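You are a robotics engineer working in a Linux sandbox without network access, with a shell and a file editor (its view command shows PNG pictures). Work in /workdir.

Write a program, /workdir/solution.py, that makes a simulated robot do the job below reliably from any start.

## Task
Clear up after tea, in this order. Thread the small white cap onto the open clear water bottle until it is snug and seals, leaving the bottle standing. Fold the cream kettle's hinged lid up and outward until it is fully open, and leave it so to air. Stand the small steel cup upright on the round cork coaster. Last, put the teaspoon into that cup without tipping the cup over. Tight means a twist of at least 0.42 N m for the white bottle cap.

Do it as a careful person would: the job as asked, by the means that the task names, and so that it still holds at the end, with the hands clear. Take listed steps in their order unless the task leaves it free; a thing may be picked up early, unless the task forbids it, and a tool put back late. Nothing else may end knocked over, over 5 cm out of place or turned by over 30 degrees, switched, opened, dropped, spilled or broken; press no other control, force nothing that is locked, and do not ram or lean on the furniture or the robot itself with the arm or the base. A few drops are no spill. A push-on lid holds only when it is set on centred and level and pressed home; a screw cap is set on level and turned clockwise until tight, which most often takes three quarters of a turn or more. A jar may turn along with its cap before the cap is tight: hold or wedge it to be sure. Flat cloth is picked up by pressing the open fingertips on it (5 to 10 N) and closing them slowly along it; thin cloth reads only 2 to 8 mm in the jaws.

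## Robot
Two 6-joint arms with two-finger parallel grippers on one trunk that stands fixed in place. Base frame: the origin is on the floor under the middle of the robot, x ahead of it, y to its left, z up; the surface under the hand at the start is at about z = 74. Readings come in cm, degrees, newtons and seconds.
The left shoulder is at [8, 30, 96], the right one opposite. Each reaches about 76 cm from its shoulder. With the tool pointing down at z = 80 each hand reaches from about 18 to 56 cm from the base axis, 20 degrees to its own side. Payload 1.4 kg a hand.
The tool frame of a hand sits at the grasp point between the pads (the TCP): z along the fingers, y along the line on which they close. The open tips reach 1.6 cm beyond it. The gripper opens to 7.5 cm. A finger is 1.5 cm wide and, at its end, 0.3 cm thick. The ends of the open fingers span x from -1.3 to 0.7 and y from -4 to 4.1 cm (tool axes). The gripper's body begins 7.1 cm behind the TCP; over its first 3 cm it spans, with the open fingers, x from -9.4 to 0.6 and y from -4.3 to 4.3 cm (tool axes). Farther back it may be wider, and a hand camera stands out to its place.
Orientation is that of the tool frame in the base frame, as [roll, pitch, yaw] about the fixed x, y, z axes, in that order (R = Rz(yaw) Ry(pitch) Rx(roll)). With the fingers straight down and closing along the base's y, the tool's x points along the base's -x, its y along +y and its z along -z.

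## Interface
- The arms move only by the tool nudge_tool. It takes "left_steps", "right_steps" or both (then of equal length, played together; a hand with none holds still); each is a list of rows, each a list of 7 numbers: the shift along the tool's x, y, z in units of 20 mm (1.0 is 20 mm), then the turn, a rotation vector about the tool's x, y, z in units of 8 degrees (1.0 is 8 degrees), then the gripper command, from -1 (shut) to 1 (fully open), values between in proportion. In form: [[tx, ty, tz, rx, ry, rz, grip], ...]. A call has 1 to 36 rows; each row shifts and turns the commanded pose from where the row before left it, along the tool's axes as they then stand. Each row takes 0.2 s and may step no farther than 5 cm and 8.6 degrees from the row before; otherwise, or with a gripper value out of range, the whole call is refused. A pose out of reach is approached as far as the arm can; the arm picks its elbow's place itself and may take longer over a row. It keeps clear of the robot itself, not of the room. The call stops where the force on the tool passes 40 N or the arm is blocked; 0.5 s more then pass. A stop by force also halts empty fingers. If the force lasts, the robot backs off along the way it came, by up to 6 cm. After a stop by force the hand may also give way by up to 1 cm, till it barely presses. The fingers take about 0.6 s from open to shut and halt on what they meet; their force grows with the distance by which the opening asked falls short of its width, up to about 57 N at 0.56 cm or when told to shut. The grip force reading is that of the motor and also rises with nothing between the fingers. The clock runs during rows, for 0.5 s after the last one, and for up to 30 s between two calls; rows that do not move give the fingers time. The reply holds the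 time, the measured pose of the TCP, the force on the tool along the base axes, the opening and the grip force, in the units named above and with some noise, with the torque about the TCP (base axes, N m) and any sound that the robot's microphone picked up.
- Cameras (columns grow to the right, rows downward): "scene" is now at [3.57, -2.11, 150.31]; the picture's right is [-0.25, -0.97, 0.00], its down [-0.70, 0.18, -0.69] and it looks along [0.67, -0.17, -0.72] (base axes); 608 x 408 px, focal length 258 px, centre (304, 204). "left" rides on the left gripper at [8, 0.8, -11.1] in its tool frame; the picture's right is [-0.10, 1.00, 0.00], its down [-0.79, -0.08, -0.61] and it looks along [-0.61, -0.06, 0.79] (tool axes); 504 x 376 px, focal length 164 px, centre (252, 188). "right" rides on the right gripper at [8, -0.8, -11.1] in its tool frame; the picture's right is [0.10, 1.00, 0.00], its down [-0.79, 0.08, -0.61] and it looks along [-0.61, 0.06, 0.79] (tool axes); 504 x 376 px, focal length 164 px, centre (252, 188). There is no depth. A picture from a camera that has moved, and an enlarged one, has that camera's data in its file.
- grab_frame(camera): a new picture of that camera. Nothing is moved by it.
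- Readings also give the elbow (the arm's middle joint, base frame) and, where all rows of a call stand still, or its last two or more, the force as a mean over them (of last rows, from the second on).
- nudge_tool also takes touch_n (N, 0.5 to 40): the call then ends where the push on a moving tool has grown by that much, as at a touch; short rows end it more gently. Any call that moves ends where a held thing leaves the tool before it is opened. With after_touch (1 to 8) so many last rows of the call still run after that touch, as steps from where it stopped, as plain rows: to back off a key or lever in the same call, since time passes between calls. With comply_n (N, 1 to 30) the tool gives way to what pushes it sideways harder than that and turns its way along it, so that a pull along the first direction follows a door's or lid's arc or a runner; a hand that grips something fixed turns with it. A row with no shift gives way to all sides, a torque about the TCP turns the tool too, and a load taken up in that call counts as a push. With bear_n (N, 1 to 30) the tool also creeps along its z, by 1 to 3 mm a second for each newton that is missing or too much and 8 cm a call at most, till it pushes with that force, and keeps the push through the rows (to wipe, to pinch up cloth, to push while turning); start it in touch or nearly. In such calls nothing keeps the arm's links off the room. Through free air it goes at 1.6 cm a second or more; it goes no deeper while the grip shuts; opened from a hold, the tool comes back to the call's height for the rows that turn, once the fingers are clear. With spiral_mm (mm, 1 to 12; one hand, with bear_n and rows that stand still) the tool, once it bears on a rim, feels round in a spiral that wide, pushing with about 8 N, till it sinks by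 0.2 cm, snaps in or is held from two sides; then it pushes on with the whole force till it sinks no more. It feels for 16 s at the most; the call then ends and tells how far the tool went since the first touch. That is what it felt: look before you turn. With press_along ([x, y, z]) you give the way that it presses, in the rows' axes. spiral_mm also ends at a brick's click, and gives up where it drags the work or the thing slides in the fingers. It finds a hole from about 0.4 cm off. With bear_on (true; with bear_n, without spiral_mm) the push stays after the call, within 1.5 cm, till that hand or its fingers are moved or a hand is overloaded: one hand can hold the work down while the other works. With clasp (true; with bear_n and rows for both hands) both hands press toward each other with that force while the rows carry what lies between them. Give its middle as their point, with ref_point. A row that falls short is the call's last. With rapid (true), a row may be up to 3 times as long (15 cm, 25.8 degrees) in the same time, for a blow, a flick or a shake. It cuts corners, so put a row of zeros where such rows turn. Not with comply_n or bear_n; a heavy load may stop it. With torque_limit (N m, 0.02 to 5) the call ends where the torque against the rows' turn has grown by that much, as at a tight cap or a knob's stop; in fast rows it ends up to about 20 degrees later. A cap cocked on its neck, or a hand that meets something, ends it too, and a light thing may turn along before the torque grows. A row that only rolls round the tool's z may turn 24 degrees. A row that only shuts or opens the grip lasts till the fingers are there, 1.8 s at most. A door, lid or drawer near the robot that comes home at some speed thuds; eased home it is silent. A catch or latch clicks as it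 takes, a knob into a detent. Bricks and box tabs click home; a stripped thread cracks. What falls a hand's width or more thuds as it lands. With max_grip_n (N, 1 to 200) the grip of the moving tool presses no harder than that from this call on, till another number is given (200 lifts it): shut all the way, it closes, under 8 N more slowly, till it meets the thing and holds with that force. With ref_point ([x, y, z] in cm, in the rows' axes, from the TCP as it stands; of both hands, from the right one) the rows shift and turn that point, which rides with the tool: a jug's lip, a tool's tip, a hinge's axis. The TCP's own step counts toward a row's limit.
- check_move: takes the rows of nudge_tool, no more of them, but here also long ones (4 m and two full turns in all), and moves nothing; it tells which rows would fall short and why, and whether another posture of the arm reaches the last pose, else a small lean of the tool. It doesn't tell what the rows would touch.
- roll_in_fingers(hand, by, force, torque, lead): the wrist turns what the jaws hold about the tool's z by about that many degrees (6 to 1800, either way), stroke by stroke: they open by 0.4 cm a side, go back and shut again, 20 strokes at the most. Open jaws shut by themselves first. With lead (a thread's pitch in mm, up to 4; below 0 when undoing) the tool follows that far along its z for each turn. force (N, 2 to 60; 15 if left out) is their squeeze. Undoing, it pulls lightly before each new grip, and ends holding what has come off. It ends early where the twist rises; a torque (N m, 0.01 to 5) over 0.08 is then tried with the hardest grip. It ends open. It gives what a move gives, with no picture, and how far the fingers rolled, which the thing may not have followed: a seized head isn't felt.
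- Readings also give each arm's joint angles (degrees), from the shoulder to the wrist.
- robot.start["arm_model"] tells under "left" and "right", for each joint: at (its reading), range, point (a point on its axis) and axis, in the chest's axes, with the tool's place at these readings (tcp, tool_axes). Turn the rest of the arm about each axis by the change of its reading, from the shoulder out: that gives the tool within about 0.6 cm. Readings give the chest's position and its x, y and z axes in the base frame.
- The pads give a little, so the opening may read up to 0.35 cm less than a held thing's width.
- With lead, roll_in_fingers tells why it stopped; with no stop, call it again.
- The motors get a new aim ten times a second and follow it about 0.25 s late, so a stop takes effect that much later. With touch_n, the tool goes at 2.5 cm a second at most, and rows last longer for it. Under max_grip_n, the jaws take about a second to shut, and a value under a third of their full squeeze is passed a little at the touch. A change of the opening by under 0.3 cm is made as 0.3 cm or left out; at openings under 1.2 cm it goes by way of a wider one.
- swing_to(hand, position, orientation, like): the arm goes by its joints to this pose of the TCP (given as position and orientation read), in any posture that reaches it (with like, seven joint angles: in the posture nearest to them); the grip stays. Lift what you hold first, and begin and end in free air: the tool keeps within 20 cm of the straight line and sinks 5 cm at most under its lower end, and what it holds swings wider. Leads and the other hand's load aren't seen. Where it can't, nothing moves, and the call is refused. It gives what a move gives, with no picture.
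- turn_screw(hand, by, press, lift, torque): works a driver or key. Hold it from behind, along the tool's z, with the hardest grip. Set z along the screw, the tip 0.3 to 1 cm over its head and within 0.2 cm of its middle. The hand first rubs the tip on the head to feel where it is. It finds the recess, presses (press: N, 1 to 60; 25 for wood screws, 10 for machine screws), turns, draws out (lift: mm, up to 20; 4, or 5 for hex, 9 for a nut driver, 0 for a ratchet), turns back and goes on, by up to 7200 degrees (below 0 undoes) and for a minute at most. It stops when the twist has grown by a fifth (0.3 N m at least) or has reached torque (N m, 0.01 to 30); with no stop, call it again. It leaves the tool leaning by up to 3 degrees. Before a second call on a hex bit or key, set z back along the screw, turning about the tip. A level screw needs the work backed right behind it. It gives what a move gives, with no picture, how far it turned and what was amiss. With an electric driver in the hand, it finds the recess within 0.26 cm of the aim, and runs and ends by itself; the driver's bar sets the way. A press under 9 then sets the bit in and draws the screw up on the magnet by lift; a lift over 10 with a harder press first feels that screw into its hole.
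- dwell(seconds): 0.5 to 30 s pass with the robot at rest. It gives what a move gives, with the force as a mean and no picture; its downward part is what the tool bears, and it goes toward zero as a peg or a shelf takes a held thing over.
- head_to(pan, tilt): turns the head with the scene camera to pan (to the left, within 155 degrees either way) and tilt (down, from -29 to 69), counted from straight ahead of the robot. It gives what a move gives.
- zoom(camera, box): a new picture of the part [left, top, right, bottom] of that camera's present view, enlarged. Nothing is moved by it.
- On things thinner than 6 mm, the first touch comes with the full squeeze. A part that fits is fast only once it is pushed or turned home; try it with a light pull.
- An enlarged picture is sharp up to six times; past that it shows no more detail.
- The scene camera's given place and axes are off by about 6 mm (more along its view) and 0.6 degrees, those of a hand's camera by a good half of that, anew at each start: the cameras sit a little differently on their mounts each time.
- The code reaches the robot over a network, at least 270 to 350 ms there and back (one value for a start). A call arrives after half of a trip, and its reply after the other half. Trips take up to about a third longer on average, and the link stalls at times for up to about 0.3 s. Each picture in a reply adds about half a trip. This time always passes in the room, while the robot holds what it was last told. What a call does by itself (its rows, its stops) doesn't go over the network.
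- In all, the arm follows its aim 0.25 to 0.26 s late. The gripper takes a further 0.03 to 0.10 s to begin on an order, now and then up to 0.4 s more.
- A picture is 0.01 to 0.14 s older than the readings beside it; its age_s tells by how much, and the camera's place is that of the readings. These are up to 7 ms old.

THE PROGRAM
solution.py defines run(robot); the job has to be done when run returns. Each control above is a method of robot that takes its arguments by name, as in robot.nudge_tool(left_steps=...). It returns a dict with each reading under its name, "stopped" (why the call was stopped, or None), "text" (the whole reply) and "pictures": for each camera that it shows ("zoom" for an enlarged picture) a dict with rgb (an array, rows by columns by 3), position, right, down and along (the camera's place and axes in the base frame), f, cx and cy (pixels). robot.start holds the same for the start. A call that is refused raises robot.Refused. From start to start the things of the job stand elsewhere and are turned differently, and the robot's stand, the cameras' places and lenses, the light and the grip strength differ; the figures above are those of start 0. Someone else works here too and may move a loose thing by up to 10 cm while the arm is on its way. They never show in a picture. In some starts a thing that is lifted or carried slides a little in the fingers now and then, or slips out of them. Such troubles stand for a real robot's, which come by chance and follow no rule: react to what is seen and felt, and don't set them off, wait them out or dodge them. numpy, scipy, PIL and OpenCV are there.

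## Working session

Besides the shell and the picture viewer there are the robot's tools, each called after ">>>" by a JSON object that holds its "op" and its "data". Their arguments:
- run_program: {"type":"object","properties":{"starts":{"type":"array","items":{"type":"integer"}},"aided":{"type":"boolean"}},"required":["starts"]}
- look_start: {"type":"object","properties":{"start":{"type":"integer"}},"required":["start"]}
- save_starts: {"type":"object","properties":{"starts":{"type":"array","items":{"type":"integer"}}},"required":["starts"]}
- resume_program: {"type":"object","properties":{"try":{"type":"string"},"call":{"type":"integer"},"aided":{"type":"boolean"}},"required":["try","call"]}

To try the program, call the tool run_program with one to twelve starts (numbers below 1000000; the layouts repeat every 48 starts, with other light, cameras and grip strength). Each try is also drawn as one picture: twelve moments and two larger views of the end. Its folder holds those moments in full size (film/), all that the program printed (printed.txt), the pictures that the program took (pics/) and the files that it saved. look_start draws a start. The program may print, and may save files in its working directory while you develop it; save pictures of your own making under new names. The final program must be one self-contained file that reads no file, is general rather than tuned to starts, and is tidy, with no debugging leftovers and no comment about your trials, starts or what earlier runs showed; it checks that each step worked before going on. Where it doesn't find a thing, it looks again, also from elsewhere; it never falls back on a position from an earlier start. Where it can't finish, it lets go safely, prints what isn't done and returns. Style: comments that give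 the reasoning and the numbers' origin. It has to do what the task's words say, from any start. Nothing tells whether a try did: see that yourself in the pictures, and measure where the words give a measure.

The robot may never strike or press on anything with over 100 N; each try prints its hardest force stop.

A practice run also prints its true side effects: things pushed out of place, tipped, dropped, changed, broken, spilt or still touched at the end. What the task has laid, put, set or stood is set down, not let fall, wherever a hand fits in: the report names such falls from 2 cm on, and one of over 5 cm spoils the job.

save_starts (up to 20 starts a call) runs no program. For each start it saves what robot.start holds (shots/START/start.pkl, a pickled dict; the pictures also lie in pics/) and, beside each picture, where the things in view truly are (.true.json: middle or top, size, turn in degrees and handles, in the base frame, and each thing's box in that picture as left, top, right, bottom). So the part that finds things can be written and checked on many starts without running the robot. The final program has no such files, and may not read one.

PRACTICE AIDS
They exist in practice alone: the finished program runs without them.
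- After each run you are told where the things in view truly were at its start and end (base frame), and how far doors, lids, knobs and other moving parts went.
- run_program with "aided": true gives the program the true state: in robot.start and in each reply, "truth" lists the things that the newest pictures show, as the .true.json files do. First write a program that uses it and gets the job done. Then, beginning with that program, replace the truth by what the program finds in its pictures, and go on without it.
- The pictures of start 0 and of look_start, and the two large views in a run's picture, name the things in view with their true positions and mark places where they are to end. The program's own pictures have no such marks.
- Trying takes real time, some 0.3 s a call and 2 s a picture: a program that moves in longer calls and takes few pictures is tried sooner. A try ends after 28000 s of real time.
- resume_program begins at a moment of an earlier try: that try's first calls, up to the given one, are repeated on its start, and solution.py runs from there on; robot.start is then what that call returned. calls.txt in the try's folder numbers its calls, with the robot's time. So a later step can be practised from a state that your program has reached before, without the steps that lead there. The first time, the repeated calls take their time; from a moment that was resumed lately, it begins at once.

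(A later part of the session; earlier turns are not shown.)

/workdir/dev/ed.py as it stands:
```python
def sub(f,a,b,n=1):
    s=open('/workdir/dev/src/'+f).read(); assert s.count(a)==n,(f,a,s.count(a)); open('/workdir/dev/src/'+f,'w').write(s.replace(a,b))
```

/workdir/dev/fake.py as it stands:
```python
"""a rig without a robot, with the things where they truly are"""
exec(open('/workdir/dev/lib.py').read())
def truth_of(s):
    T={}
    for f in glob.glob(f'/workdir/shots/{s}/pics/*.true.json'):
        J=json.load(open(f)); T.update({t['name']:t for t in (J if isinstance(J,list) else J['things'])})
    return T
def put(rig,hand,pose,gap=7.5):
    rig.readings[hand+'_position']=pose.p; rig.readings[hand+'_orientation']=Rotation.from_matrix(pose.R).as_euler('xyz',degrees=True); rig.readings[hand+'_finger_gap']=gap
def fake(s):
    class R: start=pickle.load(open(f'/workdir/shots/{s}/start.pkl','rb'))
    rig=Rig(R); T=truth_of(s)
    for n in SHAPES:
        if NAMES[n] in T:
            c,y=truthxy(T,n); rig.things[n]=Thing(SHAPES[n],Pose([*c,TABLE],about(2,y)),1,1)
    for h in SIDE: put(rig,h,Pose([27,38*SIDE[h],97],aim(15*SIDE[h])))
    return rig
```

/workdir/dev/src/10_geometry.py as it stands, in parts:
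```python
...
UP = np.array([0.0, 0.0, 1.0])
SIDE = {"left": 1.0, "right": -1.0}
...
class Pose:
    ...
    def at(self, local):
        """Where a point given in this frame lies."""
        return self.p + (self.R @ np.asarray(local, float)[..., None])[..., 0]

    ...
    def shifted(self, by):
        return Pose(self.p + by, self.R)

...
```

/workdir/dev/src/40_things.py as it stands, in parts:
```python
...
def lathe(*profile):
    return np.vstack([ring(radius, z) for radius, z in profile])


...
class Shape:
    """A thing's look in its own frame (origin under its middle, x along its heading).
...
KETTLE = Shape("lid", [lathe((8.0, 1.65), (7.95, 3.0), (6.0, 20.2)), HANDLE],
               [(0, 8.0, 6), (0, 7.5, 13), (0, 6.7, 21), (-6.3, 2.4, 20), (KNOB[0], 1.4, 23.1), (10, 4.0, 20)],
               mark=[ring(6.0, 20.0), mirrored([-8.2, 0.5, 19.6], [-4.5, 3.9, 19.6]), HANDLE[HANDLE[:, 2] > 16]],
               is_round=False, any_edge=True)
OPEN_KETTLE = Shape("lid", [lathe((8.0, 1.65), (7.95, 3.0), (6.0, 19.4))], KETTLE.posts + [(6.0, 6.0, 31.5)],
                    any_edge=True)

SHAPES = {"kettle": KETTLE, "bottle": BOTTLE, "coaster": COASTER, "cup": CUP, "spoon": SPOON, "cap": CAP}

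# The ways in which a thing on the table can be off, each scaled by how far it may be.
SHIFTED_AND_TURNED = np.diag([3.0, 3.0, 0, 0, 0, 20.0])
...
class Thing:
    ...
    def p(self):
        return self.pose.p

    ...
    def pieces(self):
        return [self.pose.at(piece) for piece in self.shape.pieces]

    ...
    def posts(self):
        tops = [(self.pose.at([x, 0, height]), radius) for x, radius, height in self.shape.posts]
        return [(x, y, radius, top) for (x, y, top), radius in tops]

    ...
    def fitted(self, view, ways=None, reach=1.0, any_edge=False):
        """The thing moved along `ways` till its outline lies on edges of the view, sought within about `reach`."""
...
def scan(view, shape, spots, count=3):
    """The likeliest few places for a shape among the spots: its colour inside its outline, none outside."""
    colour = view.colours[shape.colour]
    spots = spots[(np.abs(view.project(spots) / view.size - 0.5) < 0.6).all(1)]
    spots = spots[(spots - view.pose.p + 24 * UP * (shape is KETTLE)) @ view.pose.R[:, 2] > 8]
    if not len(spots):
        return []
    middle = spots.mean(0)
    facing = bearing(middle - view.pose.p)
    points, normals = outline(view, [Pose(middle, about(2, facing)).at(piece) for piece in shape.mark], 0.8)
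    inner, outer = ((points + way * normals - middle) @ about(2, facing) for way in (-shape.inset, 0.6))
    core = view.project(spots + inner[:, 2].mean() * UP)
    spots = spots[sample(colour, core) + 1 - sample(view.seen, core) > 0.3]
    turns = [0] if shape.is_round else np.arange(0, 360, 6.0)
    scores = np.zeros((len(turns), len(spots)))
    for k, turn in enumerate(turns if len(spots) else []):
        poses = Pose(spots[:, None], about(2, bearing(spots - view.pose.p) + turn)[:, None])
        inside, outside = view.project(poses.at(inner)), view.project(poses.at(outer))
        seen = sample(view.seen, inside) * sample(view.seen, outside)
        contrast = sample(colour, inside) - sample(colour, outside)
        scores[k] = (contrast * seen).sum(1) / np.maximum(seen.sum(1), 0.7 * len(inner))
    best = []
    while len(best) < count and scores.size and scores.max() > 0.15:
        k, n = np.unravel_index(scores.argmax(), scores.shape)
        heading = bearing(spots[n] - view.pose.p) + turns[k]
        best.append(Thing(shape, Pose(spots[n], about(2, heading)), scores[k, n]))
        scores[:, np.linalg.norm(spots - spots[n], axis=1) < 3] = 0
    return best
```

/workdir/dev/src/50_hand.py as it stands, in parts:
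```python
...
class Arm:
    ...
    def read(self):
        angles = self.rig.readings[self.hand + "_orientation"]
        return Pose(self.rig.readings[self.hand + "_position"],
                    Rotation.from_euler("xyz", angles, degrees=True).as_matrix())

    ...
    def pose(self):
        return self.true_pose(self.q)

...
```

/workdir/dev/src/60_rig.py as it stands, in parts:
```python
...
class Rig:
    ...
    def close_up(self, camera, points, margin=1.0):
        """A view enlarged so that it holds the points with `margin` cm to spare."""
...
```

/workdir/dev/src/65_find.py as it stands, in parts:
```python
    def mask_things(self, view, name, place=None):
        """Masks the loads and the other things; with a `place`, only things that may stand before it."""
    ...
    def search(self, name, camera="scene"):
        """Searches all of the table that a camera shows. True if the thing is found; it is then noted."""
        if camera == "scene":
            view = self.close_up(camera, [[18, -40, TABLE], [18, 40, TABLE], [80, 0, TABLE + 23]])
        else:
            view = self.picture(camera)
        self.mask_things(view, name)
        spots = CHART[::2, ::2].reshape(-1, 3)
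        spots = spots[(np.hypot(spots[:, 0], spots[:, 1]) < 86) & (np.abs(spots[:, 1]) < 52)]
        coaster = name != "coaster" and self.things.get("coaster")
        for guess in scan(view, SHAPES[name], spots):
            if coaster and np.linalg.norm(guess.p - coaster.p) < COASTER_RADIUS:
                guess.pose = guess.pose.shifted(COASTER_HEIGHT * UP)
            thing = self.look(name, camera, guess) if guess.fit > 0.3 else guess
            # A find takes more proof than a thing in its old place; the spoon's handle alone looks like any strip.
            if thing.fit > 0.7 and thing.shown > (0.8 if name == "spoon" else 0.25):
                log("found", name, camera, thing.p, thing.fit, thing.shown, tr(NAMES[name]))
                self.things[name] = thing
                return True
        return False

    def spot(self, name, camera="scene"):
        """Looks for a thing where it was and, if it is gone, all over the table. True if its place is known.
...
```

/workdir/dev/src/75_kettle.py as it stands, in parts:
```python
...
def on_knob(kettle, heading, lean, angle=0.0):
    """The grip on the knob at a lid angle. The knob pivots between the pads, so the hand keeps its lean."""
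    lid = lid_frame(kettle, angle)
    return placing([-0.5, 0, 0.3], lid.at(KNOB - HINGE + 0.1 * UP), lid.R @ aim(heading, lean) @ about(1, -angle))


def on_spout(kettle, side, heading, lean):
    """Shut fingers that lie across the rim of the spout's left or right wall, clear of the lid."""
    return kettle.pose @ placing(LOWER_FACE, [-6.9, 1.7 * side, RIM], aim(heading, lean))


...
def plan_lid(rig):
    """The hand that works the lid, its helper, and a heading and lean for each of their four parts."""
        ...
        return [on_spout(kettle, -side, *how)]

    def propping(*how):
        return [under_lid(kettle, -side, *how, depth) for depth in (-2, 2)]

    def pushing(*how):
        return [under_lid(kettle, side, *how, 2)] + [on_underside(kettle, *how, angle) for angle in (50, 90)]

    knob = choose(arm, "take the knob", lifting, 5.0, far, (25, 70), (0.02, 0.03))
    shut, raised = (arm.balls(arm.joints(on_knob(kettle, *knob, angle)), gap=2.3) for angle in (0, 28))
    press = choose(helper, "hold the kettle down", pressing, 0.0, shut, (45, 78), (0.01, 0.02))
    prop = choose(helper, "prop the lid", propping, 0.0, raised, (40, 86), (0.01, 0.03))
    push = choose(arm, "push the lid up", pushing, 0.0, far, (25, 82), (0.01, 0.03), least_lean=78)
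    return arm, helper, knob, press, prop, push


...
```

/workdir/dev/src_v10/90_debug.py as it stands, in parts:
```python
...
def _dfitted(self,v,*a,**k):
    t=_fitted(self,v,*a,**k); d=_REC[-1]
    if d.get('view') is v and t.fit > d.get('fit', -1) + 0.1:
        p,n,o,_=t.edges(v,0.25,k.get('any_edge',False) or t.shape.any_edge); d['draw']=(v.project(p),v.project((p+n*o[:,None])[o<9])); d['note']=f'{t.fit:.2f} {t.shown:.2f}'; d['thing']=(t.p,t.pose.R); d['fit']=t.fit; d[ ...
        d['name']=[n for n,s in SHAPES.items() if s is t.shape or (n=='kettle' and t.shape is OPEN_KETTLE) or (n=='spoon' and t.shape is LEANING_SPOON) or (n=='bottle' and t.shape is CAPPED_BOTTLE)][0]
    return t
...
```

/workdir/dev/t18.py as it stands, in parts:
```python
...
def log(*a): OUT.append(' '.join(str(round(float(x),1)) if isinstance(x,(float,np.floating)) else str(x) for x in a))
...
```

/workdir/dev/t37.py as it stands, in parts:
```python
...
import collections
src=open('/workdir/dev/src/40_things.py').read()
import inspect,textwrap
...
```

```bash
cd /workdir && sed -n '/^STEP open the kettle/,/^SETBACK/p' runs/052_start210/log.txt | awk '/^SETBACK/{print;exit}{print}' | grep " l n=" | cut -c1-260; echo; sed -n '/^STEP open the kettle/,/^SETBACK/p' runs/049_start114/log.txt | awk '/^SETBACK/{print;exit}{print}' | grep " l n=" | cut -c1-260; echo;  sed -n '/^SETBACK/,/^STEP stand/p' runs/052_start210/log.txt | grep " l n=" | tail -14 | cut -c1-200
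```

```text
  #203 319.6 l n=1 [26.74 37.96 96.94] F [0.9, 0.3, -0.6] T [-0.04, -0.04, -0.01] g 0.0 44.6  
  #204 327.5 l n=35 [62.97 -4.44 96.4 ] F [-0.7, -0.2, 3.0] T [0.02, 0.09, 0.02] g 0.0 44.7  
  #205 329.9 l n=8 [65.6  -7.15 95.36] F [-13.6, 9.3, 2.4] T [-0.05, -0.07, -0.03] g 0.0 43.5  
  #206 331.2 l n=2 [65.84 -7.09 95.23] F [-8.9, 7.1, 2.0] T [-0.04, -0.06, 0.0] g 0.0 43.8  
  #207 332.4 l n=2 [65.89 -7.09 95.25] F [-5.8, 3.9, 1.2] T [0.03, 0.08, 0.02] g 0.0 43.7  
  #208 333.7 l n=2 [65.87 -7.13 95.2 ] F [-3.1, 4.8, 2.1] T [0.01, 0.1, -0.01] g 0.0 43.7  
  #209 334.7 l n=1 [65.87 -7.18 95.24] F [0.0, 4.3, 1.7] T [-0.04, 0.04, -0.04] g 0.0 43.5  
  #210 335.7 l n=1 [65.86 -7.19 95.19] F [-1.6, 3.8, 2.7] T [0.01, 0.13, -0.05] g 0.0 44.4  
  #212 339.0 l n=4 [65.35 -7.89 93.47] F [-3.9, 4.0, 8.2] T [0.11, 0.11, 0.03] g 0.0 43.6  
  #214 342.5 l n=2 [65.28 -7.93 93.39] F [-0.9, 1.8, 8.3] T [0.06, 0.09, 0.06] g 0.0 43.1  
  #216 346.1 l n=2 [65.2  -7.94 93.16] F [-6.5, 5.8, 9.5] T [-0.05, 0.06, 0.06] g 0.0 44.0  
  #218 349.5 l n=2 [65.11 -8.   93.02] F [-0.3, 2.0, 9.1] T [-0.09, 0.02, -0.04] g 0.0 44.2  
  #220 353.0 l n=2 [65.04 -8.06 92.93] F [3.5, -0.6, 11.4] T [-0.01, 0.07, -0.16] g 0.0 43.4  
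  #222 356.5 l n=2 [64.99 -8.07 92.8 ] F [2.1, 0.8, 11.8] T [-0.08, -0.04, -0.16] g 0.0 43.8  
  #224 360.0 l n=2 [64.94 -8.09 92.68] F [2.9, -0.2, 13.2] T [-0.1, -0.04, -0.12] g 0.0 43.5  
  #226 363.4 l n=2 [64.83 -8.07 92.34] F [6.5, -2.0, 14.4] T [-0.14, 0.02, -0.18] g 0.0 44.3  
  #228 366.7 l n=1 [64.81 -8.11 92.27] F [5.8, -2.0, 16.2] T [-0.03, 0.04, -0.17] g 0.0 43.8  
  #230 370.0 l n=1 [64.81 -8.11 92.25] F [3.7, -1.3, 16.8] T [-0.04, 0.02, -0.13] g 0.0 43.4  
  #232 375.6 l n=12 [64.66 -8.4  93.87] F [-1.3, 0.5, 0.8] T [0.04, 0.0, 0.01] g 0.0 43.4  
  #233 376.8 l n=2 [64.72 -8.41 93.94] F [-5.4, 3.0, -0.2] T [-0.02, -0.06, -0.04] g 0.0 43.7  
  #235 380.7 l n=4 [64.77 -5.14 92.77] F [5.0, -2.8, -2.9] T [-0.03, -0.05, -0.03] g 0.0 43.8  
  #237 383.0 l n=0 [64.67 -5.2  92.53] F [-2.6, 0.9, 1.6] T [0.03, 0.11, 0.02] g 0.0 43.9 {'hand': 'left', 'position': [64.1, -6.34, 95.64], 'orientation': [-127.8, 88.5, -169.6], 'like': [28.9, 51.6, 0.0, 80.4, -41.1, 77.0, 1.0]} 

  #211 336.9 l n=1 [26.59 37.85 97.19] F [4.9, 0.3, 1.1] T [0.03, 0.06, 0.04] g 0.0 43.7  
  #212 344.6 l n=34 [63.3  -4.6  96.16] F [-2.1, 0.5, 1.3] T [0.0, 0.06, -0.01] g 0.0 44.0  
  #213 346.9 l n=7 [66.19 -7.1  95.45] F [-10.9, 7.1, 0.2] T [-0.03, -0.1, -0.04] g 0.0 44.2  
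  #214 348.1 l n=2 [66.23 -7.15 95.41] F [-0.8, 2.0, 3.5] T [0.02, 0.11, -0.04] g 0.0 44.6  
  #215 349.4 l n=2 [66.23 -7.22 95.4 ] F [0.0, 3.7, 2.0] T [0.01, 0.11, -0.05] g 0.0 43.8  
  #216 350.6 l n=2 [66.21 -7.25 95.37] F [-6.0, 6.2, 2.2] T [-0.03, -0.01, 0.09] g 0.0 43.4  
  #217 351.9 l n=2 [66.2  -7.29 95.4 ] F [-2.9, 5.7, 1.3] T [-0.01, -0.08, 0.06] g 0.0 43.8  
  #218 353.1 l n=2 [66.18 -7.31 95.38] F [-1.4, 4.6, 0.6] T [-0.05, -0.1, 0.1] g 0.0 44.5  
  #219 354.8 l n=4 [65.16 -8.23 93.54] F [-5.2, 4.5, 6.7] T [-0.01, 0.01, 0.11] g 0.0 43.9  
  #221 358.3 l n=2 [65.12 -8.31 93.45] F [-2.0, 3.9, 7.4] T [0.03, 0.08, 0.1] g 0.0 43.8  
  #223 361.9 l n=2 [65.05 -8.33 93.39] F [6.2, -1.5, 7.8] T [-0.05, 0.03, -0.08] g 0.0 43.6  
  #225 365.4 l n=2 [64.99 -8.31 93.16] F [1.2, 0.3, 9.1] T [-0.09, 0.02, -0.05] g 0.0 43.8  
  #227 368.9 l n=2 [64.92 -8.34 93.05] F [-0.3, 0.7, 9.6] T [-0.14, 0.0, 0.01] g 0.0 44.4  
  #229 372.5 l n=2 [64.88 -8.35 92.96] F [6.0, -1.7, 11.6] T [-0.08, 0.06, -0.07] g 0.0 44.0  
  #231 376.0 l n=2 [64.85 -8.41 92.82] F [3.9, -0.8, 12.8] T [-0.07, 0.01, -0.03] g 0.0 44.1  
  #233 379.5 l n=2 [64.73 -8.4  92.46] F [5.8, -2.6, 14.9] T [-0.08, 0.01, -0.14] g 0.0 44.1  
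  #235 383.0 l n=1 [64.69 -8.38 92.4 ] F [0.7, 0.6, 16.2] T [-0.15, -0.14, -0.02] g 0.0 43.7  
  #237 388.6 l n=12 [64.42 -8.98 94.35] F [-9.5, 5.1, 2.2] T [-0.01, -0.07, 0.01] g 0.0 44.2  
  #238 389.8 l n=2 [64.53 -9.01 94.6 ] F [-8.4, 4.0, 1.6] T [-0.02, -0.09, 0.02] g 0.0 44.1  
  #240 393.5 l n=4 [64.84 -5.92 93.71] F [6.9, -4.3, -1.6] T [0.01, 0.02, -0.04] g 0.0 43.7  
  #242 395.9 l n=0 [64.73 -5.92 93.46] F [-2.0, 1.5, -1.1] T [0.01, 0.02, 0.0] g 0.0 43.7 {'hand': 'left', 'position': [63.87, -6.75, 96.52], 'orientation': [-134.7, 88.4, -178.0], 'like': [28.9, 50.8, 0.0, 79.6, -39.2, 75.5, 0.9]} 

  #269 436.0 l n=5 [63.34 -4.53 96.16] F [-6.1, 2.8, 1.4] T [0.0, 0.08, -0.02] g 0.0 0.1  
  #270 437.0 l n=1 [63.29 -4.93 96.11] F [-7.5, 3.4, 1.2] T [0.03, -0.03, 0.02] g 0.0 0.0  
  #271 439.2 l n=7 [65.79 -7.85 94.94] F [-8.8, 5.5, 0.4] T [-0.03, -0.12, 0.03] g 0.0 0.0  
  #272 440.9 l n=4 [65.7  -7.91 93.51] F [0.8, 0.1, 4.2] T [0.02, 0.15, 0.02] g 0.0 0.1  
  #274 444.5 l n=2 [65.67 -7.9  93.4 ] F [-1.5, 1.5, 7.1] T [-0.03, 0.08, -0.08] g 0.0 0.1  
  #276 448.0 l n=2 [65.59 -7.99 93.35] F [6.1, -2.7, 6.5] T [0.02, 0.09, -0.1] g 0.0 0.2  
  #278 451.5 l n=2 [65.59 -7.89 93.12] F [1.2, -0.9, 9.1] T [-0.02, 0.04, -0.11] g 0.0 0.0  
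  #280 456.0 l n=7 [65.71 -7.88 93.93] F [1.5, -0.9, -1.4] T [-0.06, -0.04, -0.05] g 0.0 0.1  
  #281 457.0 l n=1 [65.69 -7.84 94.01] F [-1.7, 1.5, -0.7] T [0.07, 0.08, 0.01] g 0.0 0.0  
  #283 460.3 l n=3 [66.03 -4.66 94.54] F [3.3, -2.7, 0.4] T [0.1, 0.07, -0.1] g 0.0 0.0  
  #284 461.4 l n=1 [65.98 -4.85 94.92] F [-1.3, 0.7, -0.7] T [0.01, -0.03, -0.03] g 0.0 0.1  
  #285 463.8 l n=8 [69.25 -7.77 95.96] F [-12.4, 6.3, 0.3] T [-0.05, -0.11, 0.02] g 0.0 0.0  
  #292 476.7 l n=7 [64.21 -3.32 96.32] F [5.6, -4.5, -0.9] T [0.06, 0.1, 0.03] g 0.0 0.0  
  #295 490.6 l n=33 [26.95 37.96 97.05] F [4.1, 0.5, 2.1] T [0.01, -0.02, -0.02] g 0.0 0.1  
```

```bash
cd /workdir && python3 - <<'E'
import glob,re
for d in sorted(glob.glob('runs/0[3-9]*')):
    try: L=open(d+'/log.txt').read().split('\n')
    except: continue
    i=[k for k,l in enumerate(L) if l.startswith('hold the kettle down')]
    t=[k for k,l in enumerate(L) if l.startswith('tug 6')]
    if not i or not t: continue
    h=L[i[0]].split()[4][0]; kn=L[i[0]-1].split()[4:]
    seg=[l for l in L[i[0]:t[0]] if f' {h} n=' in l]
    j=max(k for k,l in enumerate(seg) if int(re.search(r'n=(\d+)',l)[1])>=6)
    if len(seg)-j-1>=4: print(d[5:],kn,L[i[0]].split()[4:],len(seg)-j-1,seg[-2][seg[-2].index('F'):][:60])
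E
cat dev/t18.py | head -30
```

```text
049_start114 ['25.0', '74.0', '2.87'] ['left', '-50.0', '86.0', '0.71'] 6 F [-1.4, 4.6, 0.6] T [-0.05, -0.1, 0.1] g 0.0 44.5  
052_start210 ['25.0', '74.0', '2.87'] ['left', '-50.0', '86.0', '0.71'] 6 F [-1.6, 3.8, 2.7] T [0.01, 0.13, -0.05] g 0.0 44.4  
"""all plans offline; argv[1] = number of random moves (0: layouts as they are)"""
exec(open('/workdir/dev/fake.py').read())
OUT=[]
def log(*a): OUT.append(' '.join(str(round(float(x),1)) if isinstance(x,(float,np.floating)) else str(x) for x in a))
def plans(rig):
    grip,w=plan_hold(rig)
    rig.things.pop('cap'); plan_lid(rig); rig.things['kettle'].shape=OPEN_KETTLE
    plan_cup(rig); rig.things['cup']=Thing(CUP,Pose(rig.things['coaster'].p+0.6*UP,np.eye(3))); plan_spoon(rig)
if __name__=='__main__':
  for s in range(36):
    rig=fake(s); OUT.clear(); t=time.time()
    try: plans(rig); print(s,OUT[0],'| lid',[o.split()[-1] for o in OUT[1:5]],'|',OUT[5][9:],'|',OUT[6][11:],round(time.time()-t,1))
    except Setback as e: print(s,e,OUT)
```

```bash
cd /workdir && cat > dev/t64.py <<'E'
exec(open('/workdir/dev/fake.py').read())
F=np.array([[0.3,0,1.6],[0.3,0.3,1.6],[-1.0,0,1.6],[-5.3,0,-5.0],[0.6,0,-7.0],[0.6,3.2,-6.5],[0.6,3.2,-8.5],[-5.3,0,-8.5]])
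rng=np.random.default_rng(0); W=rng.dirichlet(np.ones(len(F))*0.12,3000); P=W@F
def pts(pose,gap):
    f=P+[0,gap/2,0]; return pose.at(np.vstack([f,f*[1,-1,1]]))
from scipy.spatial import cKDTree
def clear(k,side,knob,press): return cKDTree(pts(on_knob(k,*knob),2.25)).query(pts(on_spout(k,-side,*press).shifted(0.6*UP),0))[0].min()
OUT=[]
def log(*a): OUT.append(a)
if __name__=='__main__':
  for s in range(36):
    rig=fake(s); OUT.clear(); rig.things.pop('cap')
    arm,helper,knob,press,prop,push=plan_lid(rig); k=rig.things['kettle']; sd=SIDE[arm.hand]
    print(s,k.p[:2],arm.hand,np.array(knob),np.array(press),OUT[1][-1],'clear %.2f'%clear(k,sd,knob,press),'| knob+10: %.2f'%clear(k,sd,(knob[0]-10*sd,knob[1]),press),'lean-8: %.2f'%clear(k,sd,(knob[0],knob[1]-8),press),np.array(prop),OUT[2][-1])
E
python3 dev/t64.py
```

```text
0 [ 64.85 -10.  ] right [25. 70.] [-65.  82.] 0.87 clear 0.43 | knob+10: 0.81 lean-8: 0.96 [-55.  86.] 2.1
1 [63.95  0.  ] left [-25.  70.] [55. 82.] 0.89 clear 0.41 | knob+10: 0.81 lean-8: 0.94 [40. 86.] 2.46
2 [ 65.35 -10.  ] right [25. 70.] [-50.  86.] 0.89 clear 0.46 | knob+10: 0.86 lean-8: 0.99 [-30.  86.] 1.89
3 [64.27  7.87] left [-25.  70.] [45. 86.] 0.84 clear 0.46 | knob+10: 0.85 lean-8: 0.98 [35. 86.] 2.24
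4 [60.85  0.  ] left [-25.  70.] [55. 82.] 0.89 clear 0.41 | knob+10: 0.81 lean-8: 0.94 [40. 86.] 2.46
5 [61.25 -5.  ] right [25. 70.] [-55.  82.] 0.89 clear 0.41 | knob+10: 0.81 lean-8: 0.94 [-50.  86.] 2.53
6 [71.65 -5.  ] right [25. 74.] [-50.  86.] 0.71 clear 0.25 | knob+10: 0.68 lean-8: 0.72 [-40.  86.] 2.06
7 [69.15 -5.  ] right [25. 70.] [-55.  82.] 0.89 clear 0.41 | knob+10: 0.81 lean-8: 0.94 [-40.  86.] 2.46
8 [60.95 -1.2 ] right [25. 70.] [-55.  82.] 0.89 clear 0.41 | knob+10: 0.81 lean-8: 0.94 [-40.  86.] 2.46
9 [60.95 -8.5 ] right [25. 70.] [-55.  82.] 0.89 clear 0.41 | knob+10: 0.81 lean-8: 0.94 [-40.  86.] 2.46
10 [66.15 -5.  ] right [25. 70.] [-55.  82.] 0.89 clear 0.41 | knob+10: 0.81 lean-8: 0.94 [-40.  86.] 2.46
11 [60.95 -7.1 ] right [25. 70.] [-55.  82.] 0.89 clear 0.41 | knob+10: 0.81 lean-8: 0.94 [-40.  86.] 2.46
12 [67.35  0.  ] left [-25.  70.] [55. 82.] 0.89 clear 0.41 | knob+10: 0.81 lean-8: 0.94 [40. 86.] 2.46
13 [71.85 -5.  ] right [25. 74.] [-50.  86.] 0.71 clear 0.25 | knob+10: 0.68 lean-8: 0.72 [-40.  86.] 2.06
14 [65.55 -5.  ] right [25. 70.] [-55.  82.] 0.89 clear 0.41 | knob+10: 0.81 lean-8: 0.94 [-40.  86.] 2.46
15 [ 70.05 -10.  ] right [25. 70.] [-55.  82.] 0.89 clear 0.41 | knob+10: 0.81 lean-8: 0.94 [-40.  86.] 2.46
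16 [65.95 -1.2 ] right [25. 70.] [-55.  82.] 0.89 clear 0.41 | knob+10: 0.81 lean-8: 0.94 [-40.  86.] 2.46
17 [60.95 -8.2 ] right [25. 70.] [-55.  82.] 0.89 clear 0.41 | knob+10: 0.81 lean-8: 0.94 [-40.  86.] 2.46
18 [ 72.25 -10.  ] right [25. 70.] [-55.  82.] 0.89 clear 0.41 | knob+10: 0.81 lean-8: 0.94 [-40.  86.] 2.46
19 [ 69.55 -10.  ] right [25. 70.] [-55.  82.] 0.89 clear 0.41 | knob+10: 0.81 lean-8: 0.94 [-30.  86.] 2.0
20 [ 61.05 -10.  ] right [25. 70.] [-75.  82.] 0.71 clear 0.46 | knob+10: 0.83 lean-8: 0.96 [-70.  86.] 2.38
21 [64.37  7.77] left [-25.  70.] [45. 86.] 0.84 clear 0.46 | knob+10: 0.85 lean-8: 0.98 [35. 86.] 2.24
22 [65.95 -5.  ] right [25. 70.] [-35.  90.] 0.78 clear 0.51 | knob+10: 0.82 lean-8: 1.04 [-20.  90.] 1.73
23 [65.95 -7.9 ] right [25. 70.] [-55.  82.] 0.89 clear 0.41 | knob+10: 0.81 lean-8: 0.94 [-40.  86.] 2.37
24 [70.65 -5.  ] right [25. 70.] [-55.  82.] 0.89 clear 0.41 | knob+10: 0.81 lean-8: 0.94 [-40.  86.] 2.17
25 [60.55 -5.  ] right [25. 70.] [-55.  82.] 0.89 clear 0.41 | knob+10: 0.81 lean-8: 0.94 [-40.  86.] 2.46
26 [64.35 -5.  ] right [25. 70.] [-55.  82.] 0.89 clear 0.41 | knob+10: 0.81 lean-8: 0.94 [-40.  86.] 2.46
27 [ 64.65 -10.  ] right [25. 70.] [-55.  82.] 0.89 clear 0.41 | knob+10: 0.81 lean-8: 0.94 [-40.  86.] 2.46
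28 [57.85 -5.  ] right [25. 70.] [-55.  82.] 0.89 clear 0.41 | knob+10: 0.81 lean-8: 0.94 [-40.  86.] 2.46
29 [60.95  0.3 ] left [-25.  70.] [55. 82.] 0.89 clear 0.41 | knob+10: 0.81 lean-8: 0.94 [40. 86.] 2.46
30 [69.35 -5.  ] right [25. 70.] [-50.  86.] 0.89 clear 0.46 | knob+10: 0.86 lean-8: 0.99 [-30.  86.] 2.0
31 [67.45 -5.  ] right [25. 70.] [-40.  90.] 0.83 clear 0.51 | knob+10: 0.82 lean-8: 1.04 [-65.  86.] 2.45
32 [71.25 -5.  ] right [25. 70.] [-50.  86.] 0.89 clear 0.46 | knob+10: 0.86 lean-8: 0.99 [-30.  86.] 2.0
33 [65.95  0.  ] left [-25.  70.] [55. 82.] 0.89 clear 0.41 | knob+10: 0.81 lean-8: 0.94 [40. 86.] 2.46
34 [65.95 -5.9 ] right [25. 70.] [-55.  82.] 0.89 clear 0.41 | knob+10: 0.81 lean-8: 0.94 [-40.  86.] 2.46
35 [55.95 -6.4 ] right [25. 70.] [-55.  82.] 0.89 clear 0.41 | knob+10: 0.81 lean-8: 0.94 [-40.  86.] 2.46
```

```bash
cd /workdir && cp -r dev/src dev/src_v11 && python3 - <<'E'
exec(open('dev/ed.py').read())
sub('75_kettle.py','"take the knob", lifting, 5.0, far, (25, 70), (0.02, 0.03))','"take the knob", lifting, 5.0, far, (35, 70), (0.02, 0.03))')
sub('40_things.py','''OPEN_KETTLE = Shape("lid", [lathe((8.0, 1.65), (7.95, 3.0), (6.0, 19.4))], KETTLE.posts + [(6.0, 6.0, 31.5)],
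                    any_edge=True)

SHAPES = {"kettle": KETTLE, "bottle"''','''OPEN_KETTLE = Shape("lid", [lathe((8.0, 1.65), (7.95, 3.0), (6.0, 19.4))], KETTLE.posts + [(6.0, 6.0, 31.5)],
                    any_edge=True)
KETTLE_BODY = Shape("other", KETTLE.pieces[:1], KETTLE.posts[:3], inset=1.0, any_edge=True)

# What is searched for. The kettle's dark top shows its turn, but is too like other things to show its place.
SHAPES = {"kettle": KETTLE_BODY, "bottle"''')
sub('40_things.py','''    spots = spots[(spots - view.pose.p + 24 * UP * (shape is KETTLE)) @ view.pose.R[:, 2] > 8]
''','''    spots = spots[(spots + shape.mark[0][:, 2].max() * UP - view.pose.p) @ view.pose.R[:, 2] > 8]
''')
sub('65_find.py','''                self.things[name] = thing
                return True
        return False

    def spot(''','''                thing = self.whole_kettle(thing) if name == "kettle" else thing
                if thing:
                    self.things[name] = thing
                    return True
        return False

    def whole_kettle(self, body):
        """The kettle with its turn, or None. Only the head looks down on its spout and handle at any turn."""
        view = self.close_up("scene", body.pose.at(lathe((10, 0), (14, 21))))
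        self.mask_things(view, "kettle", body.p)
        return next((guess.fitted(view) for guess in scan(view, KETTLE, body.p[None])), None)

    def spot(''')
sub('90_debug.py',"(n=='kettle' and t.shape is OPEN_KETTLE)","(n=='kettle' and t.shape in (OPEN_KETTLE,KETTLE))")
E
grep -n "SHAPES\|KETTLE\b" dev/src/*.py dev/fake.py | grep -v "^dev/src/40"; sed -n '/^SHAPES/,+2p' dev/src/40_things.py; cat dev/fake.py
```

```text
dev/src/50_hand.py:23:        self.shape = SHAPES[name]
dev/src/65_find.py:31:        for guess in scan(view, SHAPES[name], spots):
dev/src/65_find.py:48:        return next((guess.fitted(view) for guess in scan(view, KETTLE, body.p[None])), None)
dev/src/75_kettle.py:163:    kettle.shape = OPEN_KETTLE
dev/src/75_kettle.py:171:    rig.things["kettle"].shape = OPEN_KETTLE if seen_open else KETTLE
dev/src/85_run.py:16:    for name in SHAPES:
dev/src/90_debug.py:41:        d['name']=[n for n,s in SHAPES.items() if s is t.shape or (n=='kettle' and t.shape in (OPEN_KETTLE,KETTLE)) or (n=='spoon' and t.shape is LEANING_SPOON) or (n=='bottle' and t.shape is CAPPED_BOTTLE)][0]
dev/fake.py:13:    for n in SHAPES:
dev/fake.py:15:            c,y=truthxy(T,n); rig.things[n]=Thing(SHAPES[n],Pose([*c,TABLE],about(2,y)),1,1)
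SHAPES = {"kettle": KETTLE_BODY, "bottle": BOTTLE, "coaster": COASTER, "cup": CUP, "spoon": SPOON, "cap": CAP}

# The ways in which a thing on the table can be off, each scaled by how far it may be.
"""a rig without a robot, with the things where they truly are"""
exec(open('/workdir/dev/lib.py').read())
def truth_of(s):
    T={}
    for f in glob.glob(f'/workdir/shots/{s}/pics/*.true.json'):
        J=json.load(open(f)); T.update({t['name']:t for t in (J if isinstance(J,list) else J['things'])})
    return T
def put(rig,hand,pose,gap=7.5):
    rig.readings[hand+'_position']=pose.p; rig.readings[hand+'_orientation']=Rotation.from_matrix(pose.R).as_euler('xyz',degrees=True); rig.readings[hand+'_finger_gap']=gap
def fake(s):
    class R: start=pickle.load(open(f'/workdir/shots/{s}/start.pkl','rb'))
    rig=Rig(R); T=truth_of(s)
    for n in SHAPES:
        if NAMES[n] in T:
            c,y=truthxy(T,n); rig.things[n]=Thing(SHAPES[n],Pose([*c,TABLE],about(2,y)),1,1)
    for h in SIDE: put(rig,h,Pose([27,38*SIDE[h],97],aim(15*SIDE[h])))
    return rig
```

```bash
cd /workdir && ls dev && wc -l dev/src/* && cat dev/fake.py && diff -r dev/src dev/src_v11
```

```text
007_start0.pkl
007_start2.pkl
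an1.py
an2.py
an3.py
ba.py
base.py
build.sh
col.py
e1.py
e10.py
e2.py
e3.py
e30.py
e4.py
e5.py
e6.py
e7.py
e8.py
e9.py
ed.py
f_bottle.png
f_cap.png
f_coaster.png
f_cup.png
f_kettle.png
f_spoon.png
fake.py
final_v10.py
fits.py
lib.py
lint.py
m0.png
m1.png
mkset.py
mont.py
pick.py
reg.py
set.pkl
sh.py
src
src_v10
src_v11
src_v5
src_v6
src_v7
src_v8
src_v9
sum.sh
t1.py
t10.py
t11.py
t12.py
t13.py
t14.py
t15.py
t16.py
t17.py
t18.py
t2.py
t3.py
t30.py
t31.py
t32.py
t33.py
t34.py
t35.py
t36.py
t37.py
t4.py
t40.py
t41.py
t42.py
t43.py
t44.py
t45.py
t46.py
t47.py
t48.py
t49.py
t5.py
t50.py
t6.py
t60.py
t61.py
t62.py
t63.py
t64.py
t7.py
t8.py
t9.py
tab.py
v.png
x40.py
x41.py
x42.py
x43.py
x44.py
   14 dev/src/00_head.py
  125 dev/src/10_geometry.py
   98 dev/src/20_arm.py
  156 dev/src/30_view.py
  189 dev/src/40_things.py
  307 dev/src/50_hand.py
  118 dev/src/60_rig.py
   93 dev/src/65_find.py
  111 dev/src/68_carry.py
  225 dev/src/70_bottle.py
  172 dev/src/75_kettle.py
  124 dev/src/80_cup.py
   66 dev/src/85_run.py
   52 dev/src/90_debug.py
 1850 total
"""a rig without a robot, with the things where they truly are"""
exec(open('/workdir/dev/lib.py').read())
def truth_of(s):
    T={}
    for f in glob.glob(f'/workdir/shots/{s}/pics/*.true.json'):
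        J=json.load(open(f)); T.update({t['name']:t for t in (J if isinstance(J,list) else J['things'])})
    return T
def put(rig,hand,pose,gap=7.5):
    rig.readings[hand+'_position']=pose.p; rig.readings[hand+'_orientation']=Rotation.from_matrix(pose.R).as_euler('xyz',degrees=True); rig.readings[hand+'_finger_gap']=gap
def fake(s):
    class R: start=pickle.load(open(f'/workdir/shots/{s}/start.pkl','rb'))
    rig=Rig(R); T=truth_of(s)
    for n in SHAPES:
        if NAMES[n] in T:
            c,y=truthxy(T,n); rig.things[n]=Thing(SHAPES[n],Pose([*c,TABLE],about(2,y)),1,1)
    for h in SIDE: put(rig,h,Pose([27,38*SIDE[h],97],aim(15*SIDE[h])))
    return rig
diff -r dev/src/40_things.py dev/src_v11/40_things.py
57d56
< KETTLE_BODY = Shape("other", KETTLE.pieces[:1], KETTLE.posts[:3], inset=1.0, any_edge=True)
59,60c58
< # What is searched for. The kettle's dark top shows its turn, but is too like other things to show its place.
< SHAPES = {"kettle": KETTLE_BODY, "bottle": BOTTLE, "coaster": COASTER, "cup": CUP, "spoon": SPOON, "cap": CAP}
---
> SHAPES = {"kettle": KETTLE, "bottle": BOTTLE, "coaster": COASTER, "cup": CUP, "spoon": SPOON, "cap": CAP}
166c164
<     spots = spots[(spots + shape.mark[0][:, 2].max() * UP - view.pose.p) @ view.pose.R[:, 2] > 8]
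---
>     spots = spots[(spots - view.pose.p + 24 * UP * (shape is KETTLE)) @ view.pose.R[:, 2] > 8]
diff -r dev/src/65_find.py dev/src_v11/65_find.py
38,41c38,39
<                 thing = self.whole_kettle(thing) if name == "kettle" else thing
<                 if thing:
<                     self.things[name] = thing
<                     return True
---
>                 self.things[name] = thing
>                 return True
43,48d40
< 
<     def whole_kettle(self, body):
<         """The kettle with its turn, or None. Only the head looks down on its spout and handle at any turn."""
<         view = self.close_up("scene", body.pose.at(lathe((10, 0), (14, 21))))
<         self.mask_things(view, "kettle", body.p)
<         return next((guess.fitted(view) for guess in scan(view, KETTLE, body.p[None])), None)
diff -r dev/src/75_kettle.py dev/src_v11/75_kettle.py
66c66
<     knob = choose(arm, "take the knob", lifting, 5.0, far, (35, 70), (0.02, 0.03))
---
>     knob = choose(arm, "take the knob", lifting, 5.0, far, (25, 70), (0.02, 0.03))
diff -r dev/src/90_debug.py dev/src_v11/90_debug.py
41c41
<         d['name']=[n for n,s in SHAPES.items() if s is t.shape or (n=='kettle' and t.shape in (OPEN_KETTLE,KETTLE)) or (n=='spoon' and t.shape is LEANING_SPOON) or (n=='bottle' and t.shape is CAPPED_BOTTLE)][0]
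---
>         d['name']=[n for n,s in SHAPES.items() if s is t.shape or (n=='kettle' and t.shape is OPEN_KETTLE) or (n=='spoon' and t.shape is LEANING_SPOON) or (n=='bottle' and t.shape is CAPPED_BOTTLE)][0]
```

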